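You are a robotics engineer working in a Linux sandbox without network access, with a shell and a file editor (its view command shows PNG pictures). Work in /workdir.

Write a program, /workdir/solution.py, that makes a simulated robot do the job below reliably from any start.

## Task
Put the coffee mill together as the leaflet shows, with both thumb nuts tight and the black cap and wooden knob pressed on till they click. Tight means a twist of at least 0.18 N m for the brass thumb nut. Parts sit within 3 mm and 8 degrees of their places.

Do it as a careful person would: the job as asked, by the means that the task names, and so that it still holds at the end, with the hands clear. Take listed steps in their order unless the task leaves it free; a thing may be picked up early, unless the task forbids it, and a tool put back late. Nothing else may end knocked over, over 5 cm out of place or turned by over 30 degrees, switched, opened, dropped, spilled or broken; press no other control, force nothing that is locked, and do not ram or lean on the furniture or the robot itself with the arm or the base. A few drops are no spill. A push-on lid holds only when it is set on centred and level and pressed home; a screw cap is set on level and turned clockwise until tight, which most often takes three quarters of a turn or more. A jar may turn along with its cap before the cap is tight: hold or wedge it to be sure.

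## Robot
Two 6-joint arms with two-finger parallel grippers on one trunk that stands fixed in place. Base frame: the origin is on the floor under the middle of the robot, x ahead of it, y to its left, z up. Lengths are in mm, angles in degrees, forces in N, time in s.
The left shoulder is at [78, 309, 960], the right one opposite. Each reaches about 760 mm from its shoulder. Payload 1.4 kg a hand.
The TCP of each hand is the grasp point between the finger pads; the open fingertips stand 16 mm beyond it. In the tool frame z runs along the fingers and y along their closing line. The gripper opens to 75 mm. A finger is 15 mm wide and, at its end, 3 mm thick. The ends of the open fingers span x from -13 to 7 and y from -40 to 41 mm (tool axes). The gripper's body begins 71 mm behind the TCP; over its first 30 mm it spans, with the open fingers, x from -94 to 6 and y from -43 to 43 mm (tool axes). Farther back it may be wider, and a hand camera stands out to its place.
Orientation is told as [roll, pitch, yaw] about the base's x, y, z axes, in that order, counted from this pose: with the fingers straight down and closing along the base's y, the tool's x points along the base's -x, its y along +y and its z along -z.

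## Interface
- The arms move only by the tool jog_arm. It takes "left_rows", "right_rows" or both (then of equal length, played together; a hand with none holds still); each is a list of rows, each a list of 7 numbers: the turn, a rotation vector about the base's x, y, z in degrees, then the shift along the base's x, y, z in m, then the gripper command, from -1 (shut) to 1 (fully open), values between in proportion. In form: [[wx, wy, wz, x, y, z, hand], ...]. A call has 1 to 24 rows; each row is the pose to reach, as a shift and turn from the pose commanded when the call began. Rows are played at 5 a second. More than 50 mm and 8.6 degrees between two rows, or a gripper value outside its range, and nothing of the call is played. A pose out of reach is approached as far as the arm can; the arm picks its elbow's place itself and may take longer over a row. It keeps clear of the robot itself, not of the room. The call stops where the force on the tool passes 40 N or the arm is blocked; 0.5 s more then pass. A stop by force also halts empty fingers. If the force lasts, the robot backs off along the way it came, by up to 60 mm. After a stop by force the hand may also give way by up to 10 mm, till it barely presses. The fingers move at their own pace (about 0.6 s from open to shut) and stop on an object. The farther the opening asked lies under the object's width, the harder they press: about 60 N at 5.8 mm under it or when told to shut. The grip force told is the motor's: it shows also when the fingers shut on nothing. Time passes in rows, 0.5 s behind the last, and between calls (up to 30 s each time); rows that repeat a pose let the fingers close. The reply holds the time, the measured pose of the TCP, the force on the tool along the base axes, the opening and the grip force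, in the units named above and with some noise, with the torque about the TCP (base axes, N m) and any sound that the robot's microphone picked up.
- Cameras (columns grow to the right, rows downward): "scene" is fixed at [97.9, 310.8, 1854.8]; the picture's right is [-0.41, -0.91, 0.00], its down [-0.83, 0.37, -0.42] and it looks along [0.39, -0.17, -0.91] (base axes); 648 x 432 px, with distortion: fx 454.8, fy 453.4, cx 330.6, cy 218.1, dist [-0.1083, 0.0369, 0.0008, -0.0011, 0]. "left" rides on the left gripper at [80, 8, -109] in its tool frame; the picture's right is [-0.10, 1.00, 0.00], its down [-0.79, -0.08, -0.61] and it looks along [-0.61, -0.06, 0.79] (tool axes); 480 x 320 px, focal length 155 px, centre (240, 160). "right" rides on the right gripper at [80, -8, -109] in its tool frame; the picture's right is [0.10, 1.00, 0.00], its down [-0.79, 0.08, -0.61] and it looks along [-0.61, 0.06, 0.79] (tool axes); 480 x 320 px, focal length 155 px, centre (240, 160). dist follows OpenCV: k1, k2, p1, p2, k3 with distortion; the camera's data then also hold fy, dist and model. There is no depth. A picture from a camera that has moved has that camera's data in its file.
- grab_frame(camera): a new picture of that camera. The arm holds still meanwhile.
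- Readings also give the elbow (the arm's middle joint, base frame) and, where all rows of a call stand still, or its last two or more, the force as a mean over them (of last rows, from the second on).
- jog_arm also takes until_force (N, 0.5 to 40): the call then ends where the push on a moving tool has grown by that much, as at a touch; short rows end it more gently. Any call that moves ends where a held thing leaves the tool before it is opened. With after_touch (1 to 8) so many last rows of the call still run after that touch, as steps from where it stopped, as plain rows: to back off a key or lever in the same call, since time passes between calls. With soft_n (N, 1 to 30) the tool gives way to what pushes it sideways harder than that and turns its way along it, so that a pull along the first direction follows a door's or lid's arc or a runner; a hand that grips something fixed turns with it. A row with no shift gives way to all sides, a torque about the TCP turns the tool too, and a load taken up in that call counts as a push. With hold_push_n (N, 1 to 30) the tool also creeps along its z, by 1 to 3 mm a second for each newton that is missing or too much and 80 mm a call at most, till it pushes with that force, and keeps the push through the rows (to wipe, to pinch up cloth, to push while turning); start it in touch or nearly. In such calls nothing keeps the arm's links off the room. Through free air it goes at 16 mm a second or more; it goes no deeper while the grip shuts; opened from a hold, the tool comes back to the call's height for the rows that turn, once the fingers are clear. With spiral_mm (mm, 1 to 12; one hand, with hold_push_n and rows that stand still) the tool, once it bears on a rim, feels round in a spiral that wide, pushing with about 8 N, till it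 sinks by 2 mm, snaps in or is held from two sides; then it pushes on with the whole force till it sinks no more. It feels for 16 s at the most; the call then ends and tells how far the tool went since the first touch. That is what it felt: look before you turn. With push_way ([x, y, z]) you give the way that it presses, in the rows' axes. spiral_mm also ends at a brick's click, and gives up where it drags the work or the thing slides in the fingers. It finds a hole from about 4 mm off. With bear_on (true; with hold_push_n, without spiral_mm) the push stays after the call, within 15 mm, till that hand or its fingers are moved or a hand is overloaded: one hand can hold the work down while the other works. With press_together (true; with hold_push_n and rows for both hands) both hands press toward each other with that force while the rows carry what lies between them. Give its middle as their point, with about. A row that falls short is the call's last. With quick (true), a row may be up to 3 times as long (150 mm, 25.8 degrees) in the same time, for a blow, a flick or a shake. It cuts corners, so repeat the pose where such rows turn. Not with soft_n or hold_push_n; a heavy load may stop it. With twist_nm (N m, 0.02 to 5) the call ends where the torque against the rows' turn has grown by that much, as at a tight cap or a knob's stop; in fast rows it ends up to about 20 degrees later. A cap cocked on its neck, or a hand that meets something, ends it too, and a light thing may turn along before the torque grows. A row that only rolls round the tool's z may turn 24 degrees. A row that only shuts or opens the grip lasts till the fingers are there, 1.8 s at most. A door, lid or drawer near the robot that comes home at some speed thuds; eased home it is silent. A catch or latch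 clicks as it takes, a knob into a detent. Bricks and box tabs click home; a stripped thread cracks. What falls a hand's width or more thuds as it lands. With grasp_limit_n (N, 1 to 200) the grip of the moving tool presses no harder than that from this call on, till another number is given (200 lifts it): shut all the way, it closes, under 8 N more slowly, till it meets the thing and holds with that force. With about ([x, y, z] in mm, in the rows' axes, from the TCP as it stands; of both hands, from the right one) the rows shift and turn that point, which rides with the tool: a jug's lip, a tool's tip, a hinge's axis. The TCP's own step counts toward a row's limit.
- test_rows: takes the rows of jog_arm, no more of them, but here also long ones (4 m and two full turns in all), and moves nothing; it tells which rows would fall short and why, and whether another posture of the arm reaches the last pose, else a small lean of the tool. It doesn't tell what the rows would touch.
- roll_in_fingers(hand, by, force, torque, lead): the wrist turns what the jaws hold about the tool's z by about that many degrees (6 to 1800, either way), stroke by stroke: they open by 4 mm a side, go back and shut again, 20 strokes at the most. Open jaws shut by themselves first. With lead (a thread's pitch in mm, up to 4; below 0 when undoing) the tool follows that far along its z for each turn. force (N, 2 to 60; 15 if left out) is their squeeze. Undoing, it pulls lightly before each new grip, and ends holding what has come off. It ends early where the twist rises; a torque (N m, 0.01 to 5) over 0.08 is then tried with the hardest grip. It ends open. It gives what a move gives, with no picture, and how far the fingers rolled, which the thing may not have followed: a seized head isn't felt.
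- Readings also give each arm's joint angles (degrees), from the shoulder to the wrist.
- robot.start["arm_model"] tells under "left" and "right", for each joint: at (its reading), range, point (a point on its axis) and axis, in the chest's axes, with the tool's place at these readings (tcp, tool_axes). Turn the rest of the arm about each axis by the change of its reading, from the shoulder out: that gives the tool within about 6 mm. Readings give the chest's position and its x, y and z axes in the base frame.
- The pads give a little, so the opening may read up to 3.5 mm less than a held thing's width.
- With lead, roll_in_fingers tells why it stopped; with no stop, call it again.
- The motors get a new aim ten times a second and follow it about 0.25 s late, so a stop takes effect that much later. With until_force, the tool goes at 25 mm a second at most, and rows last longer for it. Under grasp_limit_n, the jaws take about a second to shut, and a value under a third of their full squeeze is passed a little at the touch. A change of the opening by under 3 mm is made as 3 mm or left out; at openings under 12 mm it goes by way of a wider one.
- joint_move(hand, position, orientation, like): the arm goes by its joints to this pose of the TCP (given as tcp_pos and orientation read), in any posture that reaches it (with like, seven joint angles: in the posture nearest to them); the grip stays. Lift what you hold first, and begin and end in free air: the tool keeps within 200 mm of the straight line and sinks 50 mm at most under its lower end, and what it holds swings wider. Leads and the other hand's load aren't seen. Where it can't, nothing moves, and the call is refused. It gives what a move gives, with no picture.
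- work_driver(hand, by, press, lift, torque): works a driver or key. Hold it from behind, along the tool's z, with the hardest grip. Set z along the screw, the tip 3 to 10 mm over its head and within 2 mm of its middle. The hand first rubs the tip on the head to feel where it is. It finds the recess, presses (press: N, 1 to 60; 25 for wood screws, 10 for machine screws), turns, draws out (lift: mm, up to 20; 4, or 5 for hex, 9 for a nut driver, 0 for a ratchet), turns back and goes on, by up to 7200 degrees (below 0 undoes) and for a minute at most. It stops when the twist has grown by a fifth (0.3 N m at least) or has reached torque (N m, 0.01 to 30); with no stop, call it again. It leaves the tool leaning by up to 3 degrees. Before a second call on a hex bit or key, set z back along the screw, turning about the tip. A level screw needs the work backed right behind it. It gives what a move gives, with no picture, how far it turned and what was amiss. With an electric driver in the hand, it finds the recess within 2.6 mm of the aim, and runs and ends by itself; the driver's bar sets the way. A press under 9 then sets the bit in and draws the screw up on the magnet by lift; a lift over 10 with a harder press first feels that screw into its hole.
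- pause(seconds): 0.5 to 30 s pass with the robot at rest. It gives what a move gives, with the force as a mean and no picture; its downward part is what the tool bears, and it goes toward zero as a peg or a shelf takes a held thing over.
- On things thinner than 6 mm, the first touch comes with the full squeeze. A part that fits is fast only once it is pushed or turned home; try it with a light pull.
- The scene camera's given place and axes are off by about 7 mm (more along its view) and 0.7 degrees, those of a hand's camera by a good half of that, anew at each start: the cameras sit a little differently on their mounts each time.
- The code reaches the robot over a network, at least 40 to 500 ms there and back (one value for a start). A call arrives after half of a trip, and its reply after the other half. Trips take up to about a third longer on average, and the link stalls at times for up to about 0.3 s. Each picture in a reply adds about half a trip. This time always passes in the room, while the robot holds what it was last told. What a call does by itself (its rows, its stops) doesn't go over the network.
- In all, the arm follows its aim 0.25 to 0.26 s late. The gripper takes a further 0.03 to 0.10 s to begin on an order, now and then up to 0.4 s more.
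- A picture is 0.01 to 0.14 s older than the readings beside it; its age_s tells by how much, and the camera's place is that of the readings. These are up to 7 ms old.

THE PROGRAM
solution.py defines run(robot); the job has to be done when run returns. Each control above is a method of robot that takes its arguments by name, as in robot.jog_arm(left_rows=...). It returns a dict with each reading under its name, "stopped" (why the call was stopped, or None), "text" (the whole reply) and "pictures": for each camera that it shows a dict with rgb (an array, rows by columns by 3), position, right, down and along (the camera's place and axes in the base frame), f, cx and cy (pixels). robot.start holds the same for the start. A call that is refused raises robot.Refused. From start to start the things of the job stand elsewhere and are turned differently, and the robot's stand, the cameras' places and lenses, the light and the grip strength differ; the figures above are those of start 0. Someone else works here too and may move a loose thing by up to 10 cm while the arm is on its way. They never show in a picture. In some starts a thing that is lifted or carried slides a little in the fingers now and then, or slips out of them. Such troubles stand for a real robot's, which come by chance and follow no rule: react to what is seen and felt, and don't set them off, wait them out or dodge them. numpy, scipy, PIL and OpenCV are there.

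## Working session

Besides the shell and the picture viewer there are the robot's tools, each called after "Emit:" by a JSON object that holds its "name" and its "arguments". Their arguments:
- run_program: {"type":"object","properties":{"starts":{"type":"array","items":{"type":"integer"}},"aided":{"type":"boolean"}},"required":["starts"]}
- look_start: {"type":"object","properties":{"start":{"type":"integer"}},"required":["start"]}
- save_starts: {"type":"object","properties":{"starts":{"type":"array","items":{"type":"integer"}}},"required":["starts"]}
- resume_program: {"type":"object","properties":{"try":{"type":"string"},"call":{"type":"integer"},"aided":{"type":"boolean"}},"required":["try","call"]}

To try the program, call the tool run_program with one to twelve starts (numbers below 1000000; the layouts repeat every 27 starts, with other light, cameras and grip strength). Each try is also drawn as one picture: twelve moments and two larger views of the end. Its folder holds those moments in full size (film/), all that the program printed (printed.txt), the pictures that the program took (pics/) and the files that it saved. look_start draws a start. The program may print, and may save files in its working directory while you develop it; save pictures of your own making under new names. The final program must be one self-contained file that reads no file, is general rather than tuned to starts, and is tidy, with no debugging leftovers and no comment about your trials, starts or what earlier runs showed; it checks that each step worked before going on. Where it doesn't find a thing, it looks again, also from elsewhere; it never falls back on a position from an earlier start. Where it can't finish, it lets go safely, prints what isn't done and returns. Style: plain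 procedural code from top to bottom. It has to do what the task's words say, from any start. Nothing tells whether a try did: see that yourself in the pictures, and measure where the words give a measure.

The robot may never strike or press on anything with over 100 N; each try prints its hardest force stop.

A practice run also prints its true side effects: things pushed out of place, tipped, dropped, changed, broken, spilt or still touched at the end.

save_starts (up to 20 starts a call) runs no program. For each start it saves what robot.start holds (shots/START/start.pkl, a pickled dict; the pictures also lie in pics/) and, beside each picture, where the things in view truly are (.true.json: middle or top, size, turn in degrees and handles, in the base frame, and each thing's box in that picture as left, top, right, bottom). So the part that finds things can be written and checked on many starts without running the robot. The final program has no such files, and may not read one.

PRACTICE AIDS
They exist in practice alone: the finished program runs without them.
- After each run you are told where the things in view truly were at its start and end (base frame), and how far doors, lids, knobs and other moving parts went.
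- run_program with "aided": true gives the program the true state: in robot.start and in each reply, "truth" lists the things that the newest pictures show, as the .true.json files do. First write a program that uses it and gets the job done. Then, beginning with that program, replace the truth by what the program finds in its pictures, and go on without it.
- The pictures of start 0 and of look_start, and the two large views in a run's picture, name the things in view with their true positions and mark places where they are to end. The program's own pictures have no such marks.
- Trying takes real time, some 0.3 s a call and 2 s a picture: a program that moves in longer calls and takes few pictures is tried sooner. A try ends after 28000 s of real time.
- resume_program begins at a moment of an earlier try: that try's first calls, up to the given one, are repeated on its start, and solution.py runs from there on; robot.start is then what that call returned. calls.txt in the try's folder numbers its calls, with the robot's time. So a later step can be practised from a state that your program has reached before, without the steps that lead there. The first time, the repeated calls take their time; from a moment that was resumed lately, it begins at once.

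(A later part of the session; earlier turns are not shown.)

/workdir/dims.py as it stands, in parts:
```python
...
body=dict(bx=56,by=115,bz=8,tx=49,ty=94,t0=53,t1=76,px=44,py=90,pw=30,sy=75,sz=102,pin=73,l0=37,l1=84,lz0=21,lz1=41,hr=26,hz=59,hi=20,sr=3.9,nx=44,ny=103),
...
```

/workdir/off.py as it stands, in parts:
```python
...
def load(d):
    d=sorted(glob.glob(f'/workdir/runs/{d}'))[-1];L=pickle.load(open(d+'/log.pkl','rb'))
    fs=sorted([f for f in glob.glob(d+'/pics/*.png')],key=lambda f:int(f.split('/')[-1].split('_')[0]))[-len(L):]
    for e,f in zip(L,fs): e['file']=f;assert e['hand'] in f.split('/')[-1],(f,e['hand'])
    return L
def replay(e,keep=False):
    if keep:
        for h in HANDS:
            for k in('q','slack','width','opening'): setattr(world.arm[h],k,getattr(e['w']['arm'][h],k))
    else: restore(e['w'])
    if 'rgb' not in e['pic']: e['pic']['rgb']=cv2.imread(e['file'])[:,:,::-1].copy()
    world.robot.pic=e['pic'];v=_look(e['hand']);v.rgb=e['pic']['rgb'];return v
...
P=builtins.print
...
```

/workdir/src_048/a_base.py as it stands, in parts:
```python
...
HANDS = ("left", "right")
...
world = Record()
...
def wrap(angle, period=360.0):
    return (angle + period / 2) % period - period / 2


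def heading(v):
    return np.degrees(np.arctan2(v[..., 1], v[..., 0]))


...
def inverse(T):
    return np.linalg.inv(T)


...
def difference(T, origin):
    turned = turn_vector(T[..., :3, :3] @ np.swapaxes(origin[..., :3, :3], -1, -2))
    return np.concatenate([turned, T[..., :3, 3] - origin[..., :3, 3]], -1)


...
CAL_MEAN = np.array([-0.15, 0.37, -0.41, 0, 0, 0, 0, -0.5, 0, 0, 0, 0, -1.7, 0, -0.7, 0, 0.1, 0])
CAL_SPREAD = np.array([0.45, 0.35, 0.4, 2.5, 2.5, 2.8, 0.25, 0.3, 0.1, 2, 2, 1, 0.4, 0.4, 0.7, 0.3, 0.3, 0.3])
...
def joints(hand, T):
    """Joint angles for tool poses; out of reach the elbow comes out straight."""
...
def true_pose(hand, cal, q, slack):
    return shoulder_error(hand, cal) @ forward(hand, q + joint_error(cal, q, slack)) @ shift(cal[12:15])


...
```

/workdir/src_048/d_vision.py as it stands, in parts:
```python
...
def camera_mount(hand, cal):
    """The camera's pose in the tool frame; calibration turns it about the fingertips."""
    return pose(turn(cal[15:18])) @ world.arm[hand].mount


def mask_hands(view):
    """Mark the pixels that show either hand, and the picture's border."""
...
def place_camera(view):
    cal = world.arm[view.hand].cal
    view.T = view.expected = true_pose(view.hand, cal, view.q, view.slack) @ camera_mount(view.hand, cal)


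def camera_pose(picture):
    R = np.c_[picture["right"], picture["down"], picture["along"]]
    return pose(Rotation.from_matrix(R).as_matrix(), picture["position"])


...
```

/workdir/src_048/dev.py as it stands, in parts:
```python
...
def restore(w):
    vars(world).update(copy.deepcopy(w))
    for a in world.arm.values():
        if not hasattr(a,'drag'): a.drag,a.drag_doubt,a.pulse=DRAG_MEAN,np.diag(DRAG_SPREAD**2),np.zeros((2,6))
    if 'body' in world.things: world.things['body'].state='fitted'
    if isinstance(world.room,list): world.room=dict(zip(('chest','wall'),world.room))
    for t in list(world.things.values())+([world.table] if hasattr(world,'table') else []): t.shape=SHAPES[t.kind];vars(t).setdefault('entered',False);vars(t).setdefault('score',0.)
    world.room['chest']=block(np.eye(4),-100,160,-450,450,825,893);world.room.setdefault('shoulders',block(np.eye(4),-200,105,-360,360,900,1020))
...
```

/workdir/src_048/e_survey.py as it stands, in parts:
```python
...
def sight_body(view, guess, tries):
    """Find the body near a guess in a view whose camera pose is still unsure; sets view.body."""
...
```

View /workdir/v/a.png

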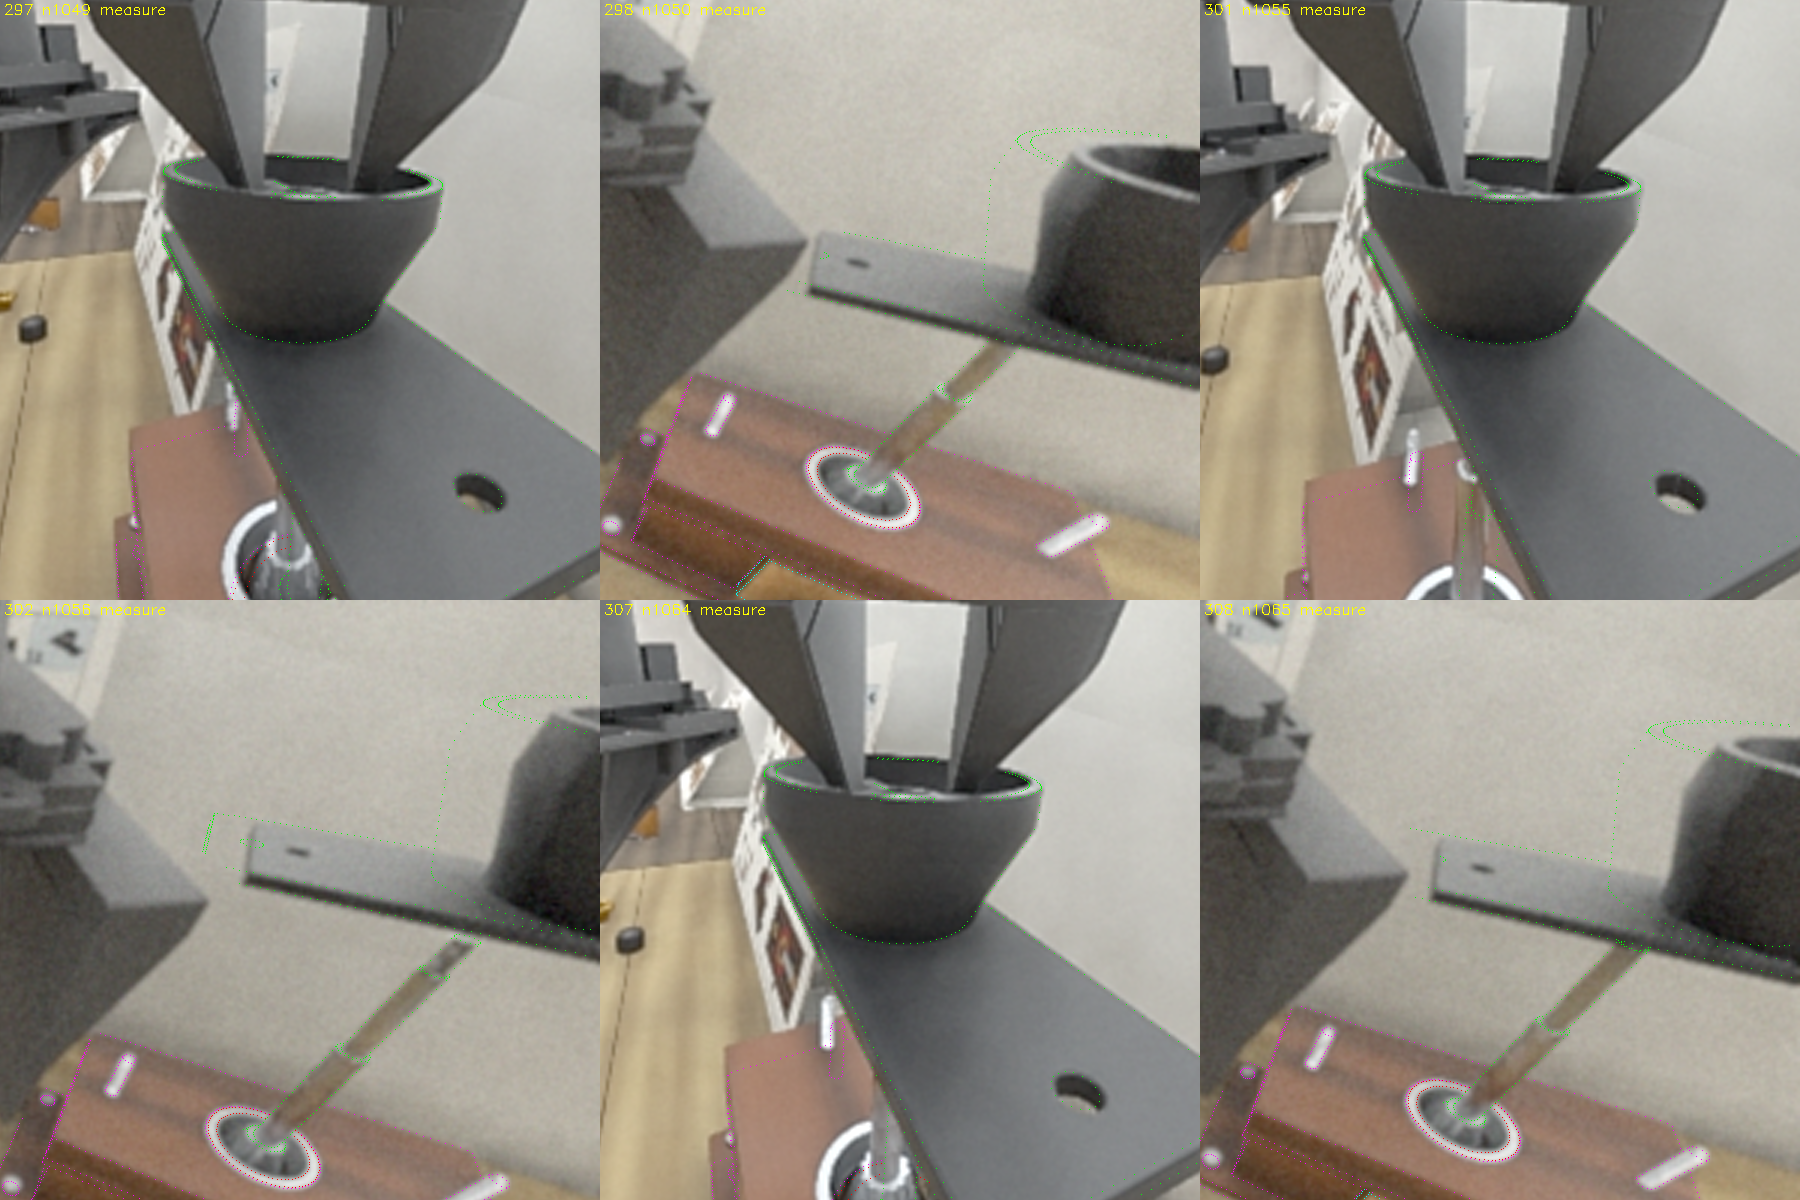

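```bash
cd /workdir && cat src/e_survey.py; sed -n '1,/MARK survey/p' runs/050_start116/out.txt | sed 's/  */ /g;s/\[ /[/g' | cut -c1-250 | head -40
```

```text
# ---------------------------------------------------------------- calibration

def calibrate_mount(hand, views, widths):
    """Find where the camera sits on the hand from the outline of the fingers."""
    arm, seen = world.arm[hand], []
    for view, width in zip(views, widths):
        lines = [(c + [0, width / 2, 0]) * [1, s, 1] for c in (FINGER_OUTER, FINGER_INNER) for s in (1, -1)]
        camera = Record(**{**vars(view), "T": arm.told_mount})
        seen.append((camera, in_picture(camera, np.vstack([line(a, b) for c in lines for a, b in zip(c, c[1:])]))))
    shifts = grid(*[np.arange(-12, 12.1, 1.5)] * 3)
    offset = shifts[np.argmax(sum(edge_response(v, project(v, e.points + shifts[:, None]), e.normals) @ e.weights
                                  for v, e in seen))]
    for reach in (3, 3, 2, 2, 2, 2):
        H, b, _ = map(sum, zip(*[edge_terms(v, e, e.points + offset, 0, reach) for v, e in seen]))
        offset = offset + np.linalg.solve(H[3:, 3:] + np.eye(3), b[3:])
    arm.mount = shift(-offset) @ arm.told_mount


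def sight_body(view, guess, tries):
    """Find the body near a guess in a view whose camera pose is still unsure; sets view.body."""
    middle = apply(guess, SHAPES["body"].middle)
    ray = middle - view.T[:3, 3]
    side = unit(np.cross(ray, UP))
    shifts = grid(*[np.arange(-8, 9)] * 2) @ [side, unit(np.cross(ray, side))] * np.linalg.norm(ray) / 120
    guesses = []
    for spread in np.linspace(0, 1.3, tries):
        change = pose(turn(chance.normal(0, [2, 2, 5]) * spread), middle + ray * chance.normal(0, 0.07) * spread)
        seen = thing("body", "body", change @ shift(-middle) @ guess)
        scores = sweep([view], seen, shift(shifts))
        seen.T, seen.score = shift(shifts[np.argmax(scores)]) @ seen.T, scores.max()
        guesses.append(seen)
    seen = max(sorted(guesses, key=lambda g: -g.score)[:2 + tries // 10],
               key=lambda g: fit([view], g, firmness(5, 40), (4, 4, 3, 3, 3, 2, 2, 2, 2)))
    view.body = seen if seen.score > 0.38 and seen.seen > 150 else None


def calibrate_arms(views):
    """Fit both arms' error models and the body's place to the views in which the body was found."""
    n, terms = len(CAL_MEAN), {}
    for view in views:
        if view.body and view.body.score > 0.75 * np.median(
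                [v.body.score for v in views if v.body and v.hand == view.hand]):
            swung = lever(view.body.T, view.T)
            spread = swung @ inverse(view.body.firm + 1e-3 * np.eye(6)) @ swung.T + inverse(firmness(0.12, 0.5))
            terms.setdefault(view.hand, []).append(
                (view.q, view.slack, inverse(view.body.T) @ view.T, np.linalg.cholesky(inverse(spread))))
    terms = {hand: [np.array(column) for column in zip(*rows)] for hand, rows in terms.items()}

    def unpack(x):
        cals = {hand: CAL_MEAN + CAL_SPREAD * x[k * n:(k + 1) * n] for k, hand in enumerate(HANDS)}
        return cals, pose(about(2, x[-1]), [10 * x[-3], 10 * x[-2], TABLE])

    def residuals(x):
        (cals, T), misses = unpack(x), [x[:2 * n]]
        for hand, (q, slack, cameras, scale) in terms.items():
            miss = difference(T @ cameras, true_pose(hand, cals[hand], q, slack) @ camera_mount(hand, cals[hand]))
            misses.append(np.einsum("ni,nij->nj", miss, scale).ravel())
        return np.concatenate(misses)

    start = np.r_[np.zeros(2 * n), np.median([v.body.T[:2, 3] for v in views if v.body], 0) / 10, 0]
    cals, T = unpack(least_squares(residuals, start, loss="soft_l1", f_scale=2, max_nfev=25, ftol=1e-4).x)
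    world.things["body"] = thing("body", "body", T, "fitted")
    for hand in HANDS:
        world.arm[hand].cal = cals[hand]
    for view in views:
        before = view.T
        place_camera(view)
        if view.body:
            view.body.T = view.T @ inverse(before) @ view.body.T


def start_up(robot):
    world.robot, world.things, world.arm, world.heard = robot, {}, {}, ""
    world.room = {"chest": block(np.eye(4), -100, 160, -450, 450, 825, 893),
                  "shoulders": block(np.eye(4), -100, 105, -360, 360, 893, 1020)}
    for hand in HANDS:
        T = read_pose(robot.start, hand)
        mount = inverse(T) @ camera_pose(robot.start["pictures"][hand])
        world.arm[hand] = Record(q=joints(hand, T), slack=np.zeros(6), cal=CAL_MEAN, drag=DRAG_MEAN,
                                 drag_doubt=np.diag(DRAG_SPREAD ** 2), pulse=np.zeros((2, 6)), told_mount=mount,
                                 mount=mount, opening=75.0, load=None)
    take_readings(robot.start)
    hold_still()


# ---------------------------------------------------------------- survey

def first_views(hand, offset):
    """Look out from close to the trunk; learn the camera's mount and the table's colour, and find the body."""
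    arm, side, views, widths = world.arm[hand], 1 if hand == "left" else -1, [], []
    for azimuth, radius, tilt, arm.opening in ((20, 250, 18, 75), (-8, 250, 24, 30), (-30, 270, 32, 60)):
        place = SHOULDER[hand] + about(2, (azimuth - offset) * side) @ [radius, 0, 35]
        travel(hand, pose(pointing(0.7 * (azimuth - offset) * side, tilt + offset / 2), place))
        views.append(look(hand))
        widths.append(arm.width)
    park(hand)
    calibrate_mount(hand, views, widths)
    for view, arm.width in zip(views, widths):
        place_camera(view)
        mask_hands(view)
    pixels = project(views[1], grid(np.arange(330, 560, 12), np.arange(-300, 400, 12), [TABLE]))
    arm.table_tone = np.median(sample(views[1].tone, pixels[sample(views[1].mask, pixels) == 0]), 0)
    inside = grid(np.linspace(-45, 45, 5), np.linspace(-90, 90, 11), np.linspace(5, 72, 4))
    places = grid(np.arange(300, 850, 8), np.arange(-250, 400, 8), [TABLE])
    for view in views:
        d = view.tone - arm.table_tone
        m = (d[..., 1] > 0.06) & (d[..., 1] < 0.33) & (d[..., 0] < 0.03) & (d[..., 2] < d[..., 1] - 0.08)
        cover = sample(np.where(view.mask > 0, np.float32(0.3), m), project(view, places[:, None] + inside)).mean(1)
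        if cover.max() > 0.6:
            sight_body(view, shift(places[np.argmax(cover)]), 50)
    return views


def find_furniture(views):
    body = world.things["body"]
    world.table = thing("table", "table", body.T)
    search(views, world.table, firmness(np.array([0.01, 0.01, 1]), np.array([30, 30, 0.01])), (40, 60, 0), 4)
    world.drawer_lane = block(body.T, -165, -50, -42, 42, 0, 60)
    world.room["wall"] = block(world.table.T, 146, 300, -900, 900, 0, 700)
    leaflets = [thing("leaflet", "leaflet", body.T @ pose(about(2, yaw) @ about(1, 15), [0, 360, 0]), "fixed")
                for yaw in range(-12, 13, 4)]
    prior = firmness(np.array([0.3, 0.3, 3]), np.array([200, 200, 1]))
    views = best_views(views, leaflets[3], 6)
    world.things["leaflet"] = max(leaflets, key=lambda item: search(views, item, prior, (130, 180, 0), 5, 1))


def behind_leaflet(points):
    local = apply(inverse(world.things["leaflet"].T), points)
    return (local[:, 0] > 0) & (np.abs(local[:, 1]) < 210)


def high_poses(hand, n=900):
    """Random poses that keep well clear of everything."""
    azimuth, radius, height, tilt, side, roll = chance.uniform(
        (-65, 150, -45, -20, -25, -100), (65, 620, 50, 55, 25, 100), (n, 6)).T
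    T = pose(pointing(azimuth, tilt) @ about(0, side) @ about(2, roll),
             SHOULDER[hand] + about(2, azimuth)[:, :, 0] * radius[:, None] + np.outer(height, UP))
    T = T[joint_room(hand, T) > 6]
    return T[clearance(hand, T, world.arm[hand].opening) > 35]


def sharpness(view, cameras, points):
    """How well each of the camera poses would show each point, from 0 to 1."""
    local = apply(inverse(cameras), points)
    free = sample(view.mask, project(Record(**{**vars(view), "T": np.eye(4)}), local)) == 0
    for k, camera in enumerate(cameras):
        free[k] &= ~hidden_by(world.things["body"], points, camera[:3, 3])
    return free * np.minimum(1, (220 / np.linalg.norm(local, axis=2)) ** 2)


def more_views(views, count, focus, calibrating=False):
    """Add views of what has been seen least, chiefly around focus; for calibrating, of the body from new postures."""
    body = world.things["body"]
    cells = apply(world.table.T, grid(np.arange(-235, 130, 25), np.arange(-575, 590, 25), [10]))
    cells = cells[~behind_leaflet(cells) & (distance_to(body, cells) > 15)]
    weights = np.where(distance_to(focus, cells) < 90, 3 if focus is body else 30, 1)
    corners = apply(body.T, grid((-60, 60), (-100, 0, 100), [BODY_TOP + 2]))
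    world.room["unknown"] = block(world.table.T, -260, 150, -900, 900, 0, 140)
    for hand in HANDS:
        T, sample_view = high_poses(hand), look(hand)
        cameras = T @ camera_mount(hand, world.arm[hand].cal)
        shown = sharpness(sample_view, cameras, cells)
        body_shown = np.sqrt(sharpness(sample_view, cameras, corners)).mean(1)
        for _ in range(count):
            cover = sum(sharpness(v, v.T[None], cells)[0] for v in views)
            gain = (np.exp(-cover) - np.exp(-cover - shown)) @ weights
            if calibrating:
                postures = [sample_view.q] + [v.q for v in views if v.hand == hand]
                gain += 3 * body_shown ** 2 * np.linalg.norm(joints(hand, T)[:, None] - postures, axis=2).min(1) ** 0.5
            travel(hand, *T[np.argsort(-gain)])
            views.append(look(hand))
            if calibrating:
                sight_body(views[-1], body.T, 12)
                calibrate_arms(views)
        park(hand)
    del world.room["unknown"]


MARK survey 60
lid 1.08 hopper 0.96 drawer 0.62 crank 0.90 dial 1.05 ring 0.83 knob 0.73 spindle 0.87 cap 0.90 left nu 1.12 right n 1.13 bush 0.82
MARK clear 60
 plan drawer right False 0.21 0.99 0.84 w 54 lean 0>0 [8. 64. 52. 43. -0. -1.]
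 recheck 0.65 206 [0.47 9.58 8.15 0.21]
 recheck 0.61 242 [0.21 -0.8 2.12 -0.34]
 recheck 0.59 258 [-0.3 -1.66 -1.77 -0.31]
 settled [-0.57 0.39 -0.09 0.69 0.04 -1.45]
 width 55.2 53.6
 in hand 0.63 0.63 215 [0. -0.28 0.07 -1.3 0.32 -0.21] arm [-0.09 0.16 0.12] [0]
 in hand 0.64 0.64 214 [-0.29 -0.06 0.07 -0.11 0.19 0.13] arm [-0.09 0.18 0.39] [0]
 down [0.12 0.03 0.03 -0.81 -0.78 -1.21]
 plan drawer right True 0.81 0.93 0.84 w 10 lean 0>0 [48. 57. 64. 41. -23. -51.]
 recheck 0.60 267 [0.07 1.16 0.98 0.16]
 recheck 0.59 300 [0.02 -1.59 -0.44 -0.87]
 recheck 0.56 301 [0.07 -0.96 0.66 0.17]
 settled [0.6 0.36 0.14 0.55 -0.23 -1.18]
 width 10.1 54.1
 in hand 0.61 0.61 279 [-0.25 -0.4 -0.16 -2.13 -0.05 -0.11] arm [-0.37 -0.23 0.16] [0]
 watch [-40.84 53.95 9.85 242.94 6.06 65.41]
 in hand 0.49 0.49 436 [-1.25 -0.04 0.06 -0.5 -0.08 1.55] arm [-0.78 -0.72 -0.54] [0.69 0.55]
 in hand 0.47 0.47 491 [0.61 0.03 0.29 0.13 -0.26 -0.64] arm [0.81 -1.53 0.72] [0.63 0.6 ]
 line 116 [-0.06 0.52 0.66 6.72 0.35 -3.79]
 in hand 0.49 0.49 485 [0.34 0.06 0.19 -0.01 -0.15 0.1 ] arm [0.77 -1.95 -0.41] [0.61 0.59]
 line 120 [-0.89 1.3 0.02 0.85 0.14 1.14]
 sink 122 0 [1.4 -1.39 13.8 ] [0.21 -0.42 0.17]
 sink 123 0 [0.42 -0.66 11.89] [-0.06 0.03 0.18]
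 sink 124 0 [1.27 -2.52 8.92] [0.15 -0.28 0.12]
 sink 125 0 [0.84 -2.41 8.21] [-0.1 0.05 0.4 ]
 sink 126 1 [-0.26 -0.86 7.32] [-0.52 0.23 0.32]
 sink 127 2 [0.61 -0.45 6.43] [-0.6 0.03 0.58]
 sink 128 3 [-1.14 0.19 6.33] [-0.83 0.07 0.62]
 sink 129 4 [2.6 -2.92 4.07] [-0.66 -0.69 1.72]
 sink 130 0 [-0.23 -6.19 8.13] [0.88 0.91 0.65]
 sink 131 1 [-0.32 0.2 6.64] [-0.38 -0.08 0.44]
 sink 132 2 [-0.96 0.52 6.92] [-0.65 0.37 0.51]
 sink 133 3 [1.67 -2.8 4.95] [-0.23 -0.26 1.23]
 sink 134 0 [0.02 -4.27 7.28] [0.29 0.62 0.68]
 sink 135 1 [-0.36 0.56 6.47] [-0.52 0.06 0.31]
 sink 136 2 [-0.72 -1.28 6.08] [-0.48 0.15 0.93]
```

```bash
cd /workdir && cat > t2.py <<'E'
from off import *
for d in sorted(glob.glob('runs/0[45][09]_start1[012][0-9]')):
    L=pickle.load(open(d+'/log.pkl','rb'))
    o=[]
    for h in HANDS:
        D=[]
        for e in L:
            if e['hand']==h and 'T' in e and 'measure' in e['by']:
                restore(e['w']) if not D else None
                a=e['w']['arm'][h]
                q=joints(h,camera_pose(e['pic'])@inverse(a.told_mount))
                E=true_pose(h,a.cal,q,a.slack)@camera_mount(h,a.cal)
                D.append(difference(e['T'],E))
        D=np.array(D);o.append('%s n%d med %s p90 %.1f'%(h[0],len(D),np.median(D,0)[3:].round(1),np.percentile(np.linalg.norm(D[:,3:],axis=1),90)))
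    P(d[5:],*o)
E
python t2.py
```

```text
049_start100 l n117 med [-0.4  0.1 -0.9] p90 2.1 r n117 med [-0.5  0.9 -0.1] p90 3.0
049_start101 l n113 med [ 0.9  1.2 -0.4] p90 2.9 r n113 med [0.2 1.  0.7] p90 3.6
049_start102 l n144 med [-0.5 -0.2  0.2] p90 2.0 r n144 med [-0.6  2.   0.4] p90 4.2
049_start103 l n128 med [ 0.3 -0.4 -0.8] p90 2.0 r n128 med [-0.4  0.4 -0.5] p90 2.0
049_start104 l n143 med [-0.5 -0.2 -0.3] p90 2.3 r n143 med [ 1.  -0.1 -0.5] p90 2.9
049_start105 l n142 med [ 0.6 -0.3  0.1] p90 2.6 r n142 med [-0.   2.   0.7] p90 4.8
049_start106 l n134 med [ 0.  -0.5  0.3] p90 2.1 r n134 med [ 0.3 -0.  -0.5] p90 2.4
049_start107 l n162 med [-0.2 -0.2 -1.1] p90 2.3 r n162 med [ 0.1  0.1 -0.4] p90 2.7
049_start108 l n135 med [ 0.2  0.9 -0.6] p90 2.6 r n135 med [0.2 0.9 0.2] p90 2.6
049_start109 l n124 med [-0.2 -0.1 -0.1] p90 1.9 r n124 med [ 0.1 -0.5  0.1] p90 2.7
049_start110 l n141 med [ 1.   0.6 -0.4] p90 2.9 r n141 med [ 1.3  0.3 -0.2] p90 2.8
049_start111 l n114 med [-0.7  0.1 -0.4] p90 1.7 r n114 med [-0.3  0.8  0.6] p90 2.2
050_start112 l n130 med [0.8 1.  0.1] p90 2.7 r n130 med [-0.5  0.6 -0.3] p90 5.0
050_start113 l n160 med [ 0.1 -0.3 -0.3] p90 1.9 r n160 med [ 0.8 -0.6 -0.4] p90 2.8
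050_start114 l n142 med [ 0.2 -0.3 -0.4] p90 1.7 r n142 med [-0.   0.1 -0.2] p90 2.2
050_start115 l n112 med [-0.2  0.2 -0.1] p90 2.1 r n112 med [-0.9  1.3  0.6] p90 3.5
050_start116 l n126 med [ 0.3  0.4 -1.4] p90 4.0 r n126 med [-0.1  0.9 -0.6] p90 4.8
050_start117 l n116 med [-0.3 -0.7  0. ] p90 1.9 r n116 med [-0.5  0.5 -0.1] p90 6.7
050_start118 l n120 med [-0.1 -0.6  0.1] p90 1.9 r n120 med [-0.4  0.2  0.1] p90 2.5
050_start119 l n116 med [ 0.1 -0.4  0.3] p90 1.7 r n116 med [-0.1  0.2  0.1] p90 2.6
050_start120 l n132 med [-0.3  0.1 -0.5] p90 2.2 r n132 med [ 0.3 -0.2 -0.1] p90 2.1
050_start121 l n131 med [ 0.1 -0.5 -0. ] p90 1.7 r n131 med [ 0.   0.5 -0.3] p90 3.5
050_start122 l n124 med [ 0.8  0.6 -1. ] p90 2.9 r n124 med [0.2 0.7 0.2] p90 2.6
050_start123 l n111 med [ 0.   1.2 -0.7] p90 2.6 r n111 med [0.4 1.1 0.1] p90 2.3
```

```bash
cd /workdir && cat src/f_find.py | sed -n '/^def survey/,$p'; cat > t3.py <<'E'
from off import *
L=load('050_start116')
for k,e in enumerate(L[:30]):
    if e['n']>62: break
    v=replay(e)
    w=pickle.load(open('runs/050_start116/w_survey.pkl','rb'))
    for h in HANDS: world.arm[h].cal=w['arm'][h].cal;world.arm[h].mount=w['arm'][h].mount
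    place_camera(v);mask_hands(v);B=w['things']['body'].T
    sight_body(v,B,12)
    P(k,e['hand'],e['by'][-1],v.q.round(),(v.body.score.round(2),v.body.seen.round(),difference(v.body.T,B)) if v.body else None)
P([t for t in L[5]['truth'] if 'body' in t['name'] or 'mill' in t['name']],B[:3,3],heading(B[:3,0]))
for h in HANDS: P(h,((w['arm'][h].cal-CAL_MEAN)/CAL_SPREAD).round(1))
E
python t3.py
```

```text
def survey():
    for hand in HANDS:
        park(hand)
    for offset in (0, 10, 20):
        views = first_views("left", offset) + first_views("right", offset)
        if sum(bool(view.body) for view in views) > 1:
            break
    else:
        raise Trouble("the mill's body is not found")
    calibrate_arms(views)
    find_furniture(views)
    more_views(views, 8, world.things["body"], calibrating=True)
    find_furniture(views)
    look_for_parts(views, world.table)
    tell_bush_from_nuts(views)


0 left first_views [ 20. -12. 112.  62.  -2.  -6.] (np.float64(0.48), np.float64(350.0), array([-0.47, -0.09, -0.58,  2.38, -2.21, -2.87]))
1 left first_views [ -8. -18. 117.  56.   1.   3.] (np.float64(0.44), np.float64(231.0), array([-0.36, -0.32, -0.96,  2.83, -1.78, -1.75]))
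2 left first_views [-32. -20. 121.  47.   6.  10.] (np.float64(0.48), np.float64(241.0), array([ 0.17, -0.05,  0.07,  1.27, -0.96, -0.86]))
3 right first_views [-20. -12. 112.  62.   2.   6.] (np.float64(0.58), np.float64(344.0), array([ 0.11,  0.1 ,  0.14, -0.63,  1.63, -0.71]))
4 right first_views [  9. -18. 117.  56.  -1.  -3.] (np.float64(0.54), np.float64(207.0), array([ 0.16, -0.05,  0.34,  1.35,  2.11, -1.3 ]))
5 right first_views [ 32. -20. 121.  47.  -6.  -9.] (np.float64(0.55), np.float64(194.0), array([-0.12, -0.08,  0.14,  0.93,  0.16, -0.26]))
6 left more_views [ 25.  -5. 106.  69.   0.   0.] (np.float64(0.5), np.float64(390.0), array([-0.28,  0.  , -0.19,  2.47, -1.33, -2.62]))
7 left more_views [-22.  31.  72.  48. -15.  15.] (np.float64(0.51), np.float64(413.0), array([ 0.1 , -0.15,  0.17,  0.57,  0.74, -0.04]))
8 left more_views [-24.  53.  28.  68.  -4. -73.] (np.float64(0.51), np.float64(370.0), array([-0.12,  0.25,  0.23,  0.25,  2.03,  1.17]))
9 left more_views [-17.   6. 104.  39. -11.  44.] (np.float64(0.5), np.float64(312.0), array([-0.01, -0.24, -0.11,  0.83, -0.77, -0.26]))
10 left more_views [-49.  44.  55.  45.   7.  89.] (np.float64(0.47), np.float64(152.0), array([-0.21, -0.52,  0.38,  0.89,  1.87, -1.78]))
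11 left more_views [  3.  30.  77.  56.   5. -10.] (np.float64(0.52), np.float64(463.0), array([-0.41, -0.07, -0.41,  1.22, -3.22, -2.12]))
12 left more_views [-19.  51.  45.  54. -23.  10.] (np.float64(0.48), np.float64(581.0), array([-0.11, -0.18,  0.14, -0.07,  1.79,  1.15]))
13 left more_views [-25.  42.  54.  44. -11. -76.] (np.float64(0.46), np.float64(355.0), array([-0.31,  0.54, -0.3 , -2.05, -2.53,  1.2 ]))
14 left more_views [-48.  14.  88.  55.  13.  52.] (np.float64(0.48), np.float64(233.0), array([ 0.2 , -0.08,  0.23,  0.57, -1.78, -2.06]))
15 right more_views [-25.  -5. 107.  69.   0.   0.] (np.float64(0.62), np.float64(356.0), array([ 0.18,  0.04,  0.23,  0.07,  0.44, -0.99]))
16 right more_views [ 31.  47.  47.  51. -14.   5.] (np.float64(0.55), np.float64(557.0), array([-0.21, -0.04,  0.19,  4.  ,  1.94, -0.42]))
17 right more_views [ -9.  39.  60.  73.  10. -33.] (np.float64(0.59), np.float64(388.0), array([ 0.22,  0.2 ,  0.2 , -0.43,  0.15,  0.08]))
18 right more_views [24. 39. 60. 29. -0. 51.] (np.float64(0.6), np.float64(407.0), array([ 0.08, -0.06, -0.21, -0.01, -1.06,  1.27]))
19 right more_views [ -2.  11. 112.  17.  34. -27.] (np.float64(0.62), np.float64(396.0), array([ 0.06,  0.02, -0.03,  0.47, -0.92, -0.12]))
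20 right more_views [ 32. -11. 135.  -2.  -7.  87.] (np.float64(0.55), np.float64(327.0), array([-0.02, -0.09, -0.06, -1.17,  0.04,  1.21]))
21 right more_views [ 48.  43.  61.  26. -14. -22.] (np.float64(0.62), np.float64(371.0), array([-0.06,  0.16, -0.12, -0.68,  0.03, -0.95]))
22 right more_views [ 20.   7. 112.   7.  13.  35.] (np.float64(0.55), np.float64(436.0), array([ 0.04,  0.09,  0.15, -1.26,  0.7 ,  0.93]))
23 right more_views [ 31.  25.  69.  56. -13. -50.] (np.float64(0.63), np.float64(407.0), array([-0.16, -0.12, -0.16, -0.33, -0.74, -0.17]))
24 right pick [10. 59. 41. 55.  0. -3.] (np.float64(0.52), np.float64(586.0), array([ 0.02, -0.14,  0.95,  6.16,  8.04, -0.51]))
[{'name': 'mill crank', 'centre': [560.0, -465.0, 755.0], 'size': [116.0, 26.0, 30.0], 'yaw': -3.0, 'tilt': 0, 'foot_top_z': [740.0, 770.0]}] [595.38   4.57 740.  ] -6.56674564992647
left [-1.5  0.6 -0.2  0.2 -0.5 -0.1  0.1 -0.7 -0.3 -1.5  0.4  0.6 -0.1  0.2 -0.  -0.9  1.1 -0.1]
right [-2.6  0.  -0.2  2.  -0.1  0.7 -0.1  1.  -0.4  1.5 -0.4 -0.8  1.9  0.3  1.8  0.  -0.3 -0.2]
```

```bash
cd /workdir && cat > t3.py <<'E'
from off import *
for d in sorted(glob.glob('runs/0[45][09]_start1[012][0-9]')):
    w=pickle.load(open(d+'/w_survey.pkl','rb'));L=pickle.load(open(d+'/log.pkl','rb'));B=w['things']['body'].T
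    t=[t for e in L[-30:] for t in e['truth'] or [] if 'hopper' in t['name']][-1]
    P(d[9:],(B[:2,3]-t['centre'][:2]).round(),round(wrap(heading(B[:3,0])-t['yaw'],90),1),*[(difference(a.mount,a.told_mount)[3:].round(1),round(float(np.linalg.norm((a.cal-CAL_MEAN)/CAL_SPREAD)),1)) for a in w['arm'].values()],L[0]['pic']['f'],L[3]['pic']['f'])
P(L[0]['pic'].keys())
E
python t3.py | sed 's/array//g;s/  */ /g'
```

```text
start100 [1. 2.] -23.7 (([-1.2, 1.2, -2. ]), 3.4) (([ 5.5, -0.6, -4.4]), 3.3) 154.9 154.9
start101 [-4. -2.] -39.4 (([ 1.3, -2.4, -1.5]), 4.4) (([-1.4, -5.4, 1. ]), 3.6) 154.9 154.9
start102 [ 6. -5.] -22.0 (([-0.8, 0.7, -5.6]), 2.7) (([-0.6, 5.1, 2. ]), 3.0) 154.9 154.9
start103 [-0. -2.] 21.9 (([ 4.1, -1.4, -4.8]), 3.8) (([ 1.8, 1.9, -0.2]), 2.3) 154.9 154.9
start104 [ 6. -5.] 16.3 (([-3.5, -0.1, -4. ]), 2.7) (([ 0.3, -2.9, 0.7]), 3.6) 154.9 154.9
start105 [ 4. -11.] 4.1 (([-6.3, 0.3, 0.6]), 3.6) (([ 9.4, -0.2, -8.7]), 3.7) 154.9 154.9
start106 [10. 4.] -10.0 (([-1. , -2.8, -2.1]), 2.2) (([-0.8, 2.4, 3.2]), 4.1) 154.9 154.9
start107 [10. 4.] -4.1 (([-0.1, -2.8, 2.2]), 2.8) (([ 6.8, 0.5, -5.1]), 2.7) 154.9 154.9
start108 [-7. 10.] -24.9 (([-1.2, -1.6, 3.3]), 4.6) (([ 0.5, 1.8, -2.5]), 3.3) 154.9 154.9
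start109 [-5. -7.] -24.1 (([-1.8, 0.9, -0.1]), 2.1) (([ 3.1, -1.4, -5.4]), 3.2) 154.9 154.9
start110 [1. 5.] 23.1 (([-3.8, 0.2, 4.8]), 3.5) (([ 9.5, -2.2, -6.9]), 4.4) 154.9 154.9
start111 [ 0. -12.] 13.9 (([-5.9, 3.4, -1.9]), 3.1) (([6. , 1.1, 0.7]), 4.6) 154.9 154.9
start112 [7. 7.] 24.4 (([-5.9, -4. , 11.2]), 4.6) (([ 6.9, 0.9, -4.4]), 3.7) 154.9 154.9
start113 [3. 5.] 8.8 (([ 1.7, -0.2, -6. ]), 4.2) (([0.1, 0.1, 2.5]), 2.7) 154.9 154.9
start114 [6. 5.] -16.3 (([-4. , 0.6, 5.6]), 4.6) (([ 8.7, -2.8, -10.5]), 3.1) 154.9 154.9
start115 [-4. -0.] 41.1 (([-2.8, -0.2, -2.1]), 1.7) (([ 8.9, -1.4, -9.3]), 3.1) 154.9 154.9
start116 [ 175. -214.] 39.4 (([-0.3, 0.1, -1.4]), 2.9) (([-4.7, -1.6, -1.9]), 4.7) 154.9 154.9
start117 [ -3. -10.] 39.4 (([-4.4, 0.7, 0.4]), 2.9) (([ 4.6, -0.6, -1.5]), 5.3) 154.9 154.9
start118 [5. 5.] -43.0 (([-4.2, 2. , 0.1]), 4.9) (([-0.4, -1.6, 1.5]), 4.4) 154.9 154.9
start119 [ 0. -2.] -28.6 (([ 9.4, -2.8, -11.1]), 3.7) (([ 1.2, 1.6, -0.8]), 2.5) 154.9 154.9
start120 [9. 0.] -44.4 (([-1.5, 1.1, 2.3]), 2.5) (([ 3.9, -5.5, -0.4]), 3.2) 154.9 154.9
start121 [13. 7.] -44.0 (([-6.5, -1.4, -0.9]), 3.9) (([ 2.3, -2.5, -2.2]), 3.4) 154.9 154.9
start122 [ 3. -10.] 36.8 (([-2.8, -1.2, -5.6]), 2.3) (([ 7.7, -3.1, -8.6]), 3.9) 154.9 154.9
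start123 [ 4. -3.] 31.4 (([-1.5, 3.9, 0.7]), 2.2) (([ 2.9, -1.9, -3.2]), 2.5) 154.9 154.9
dict_keys(['position', 'right', 'down', 'along', 'f', 'cx', 'cy', 'age_s'])
```

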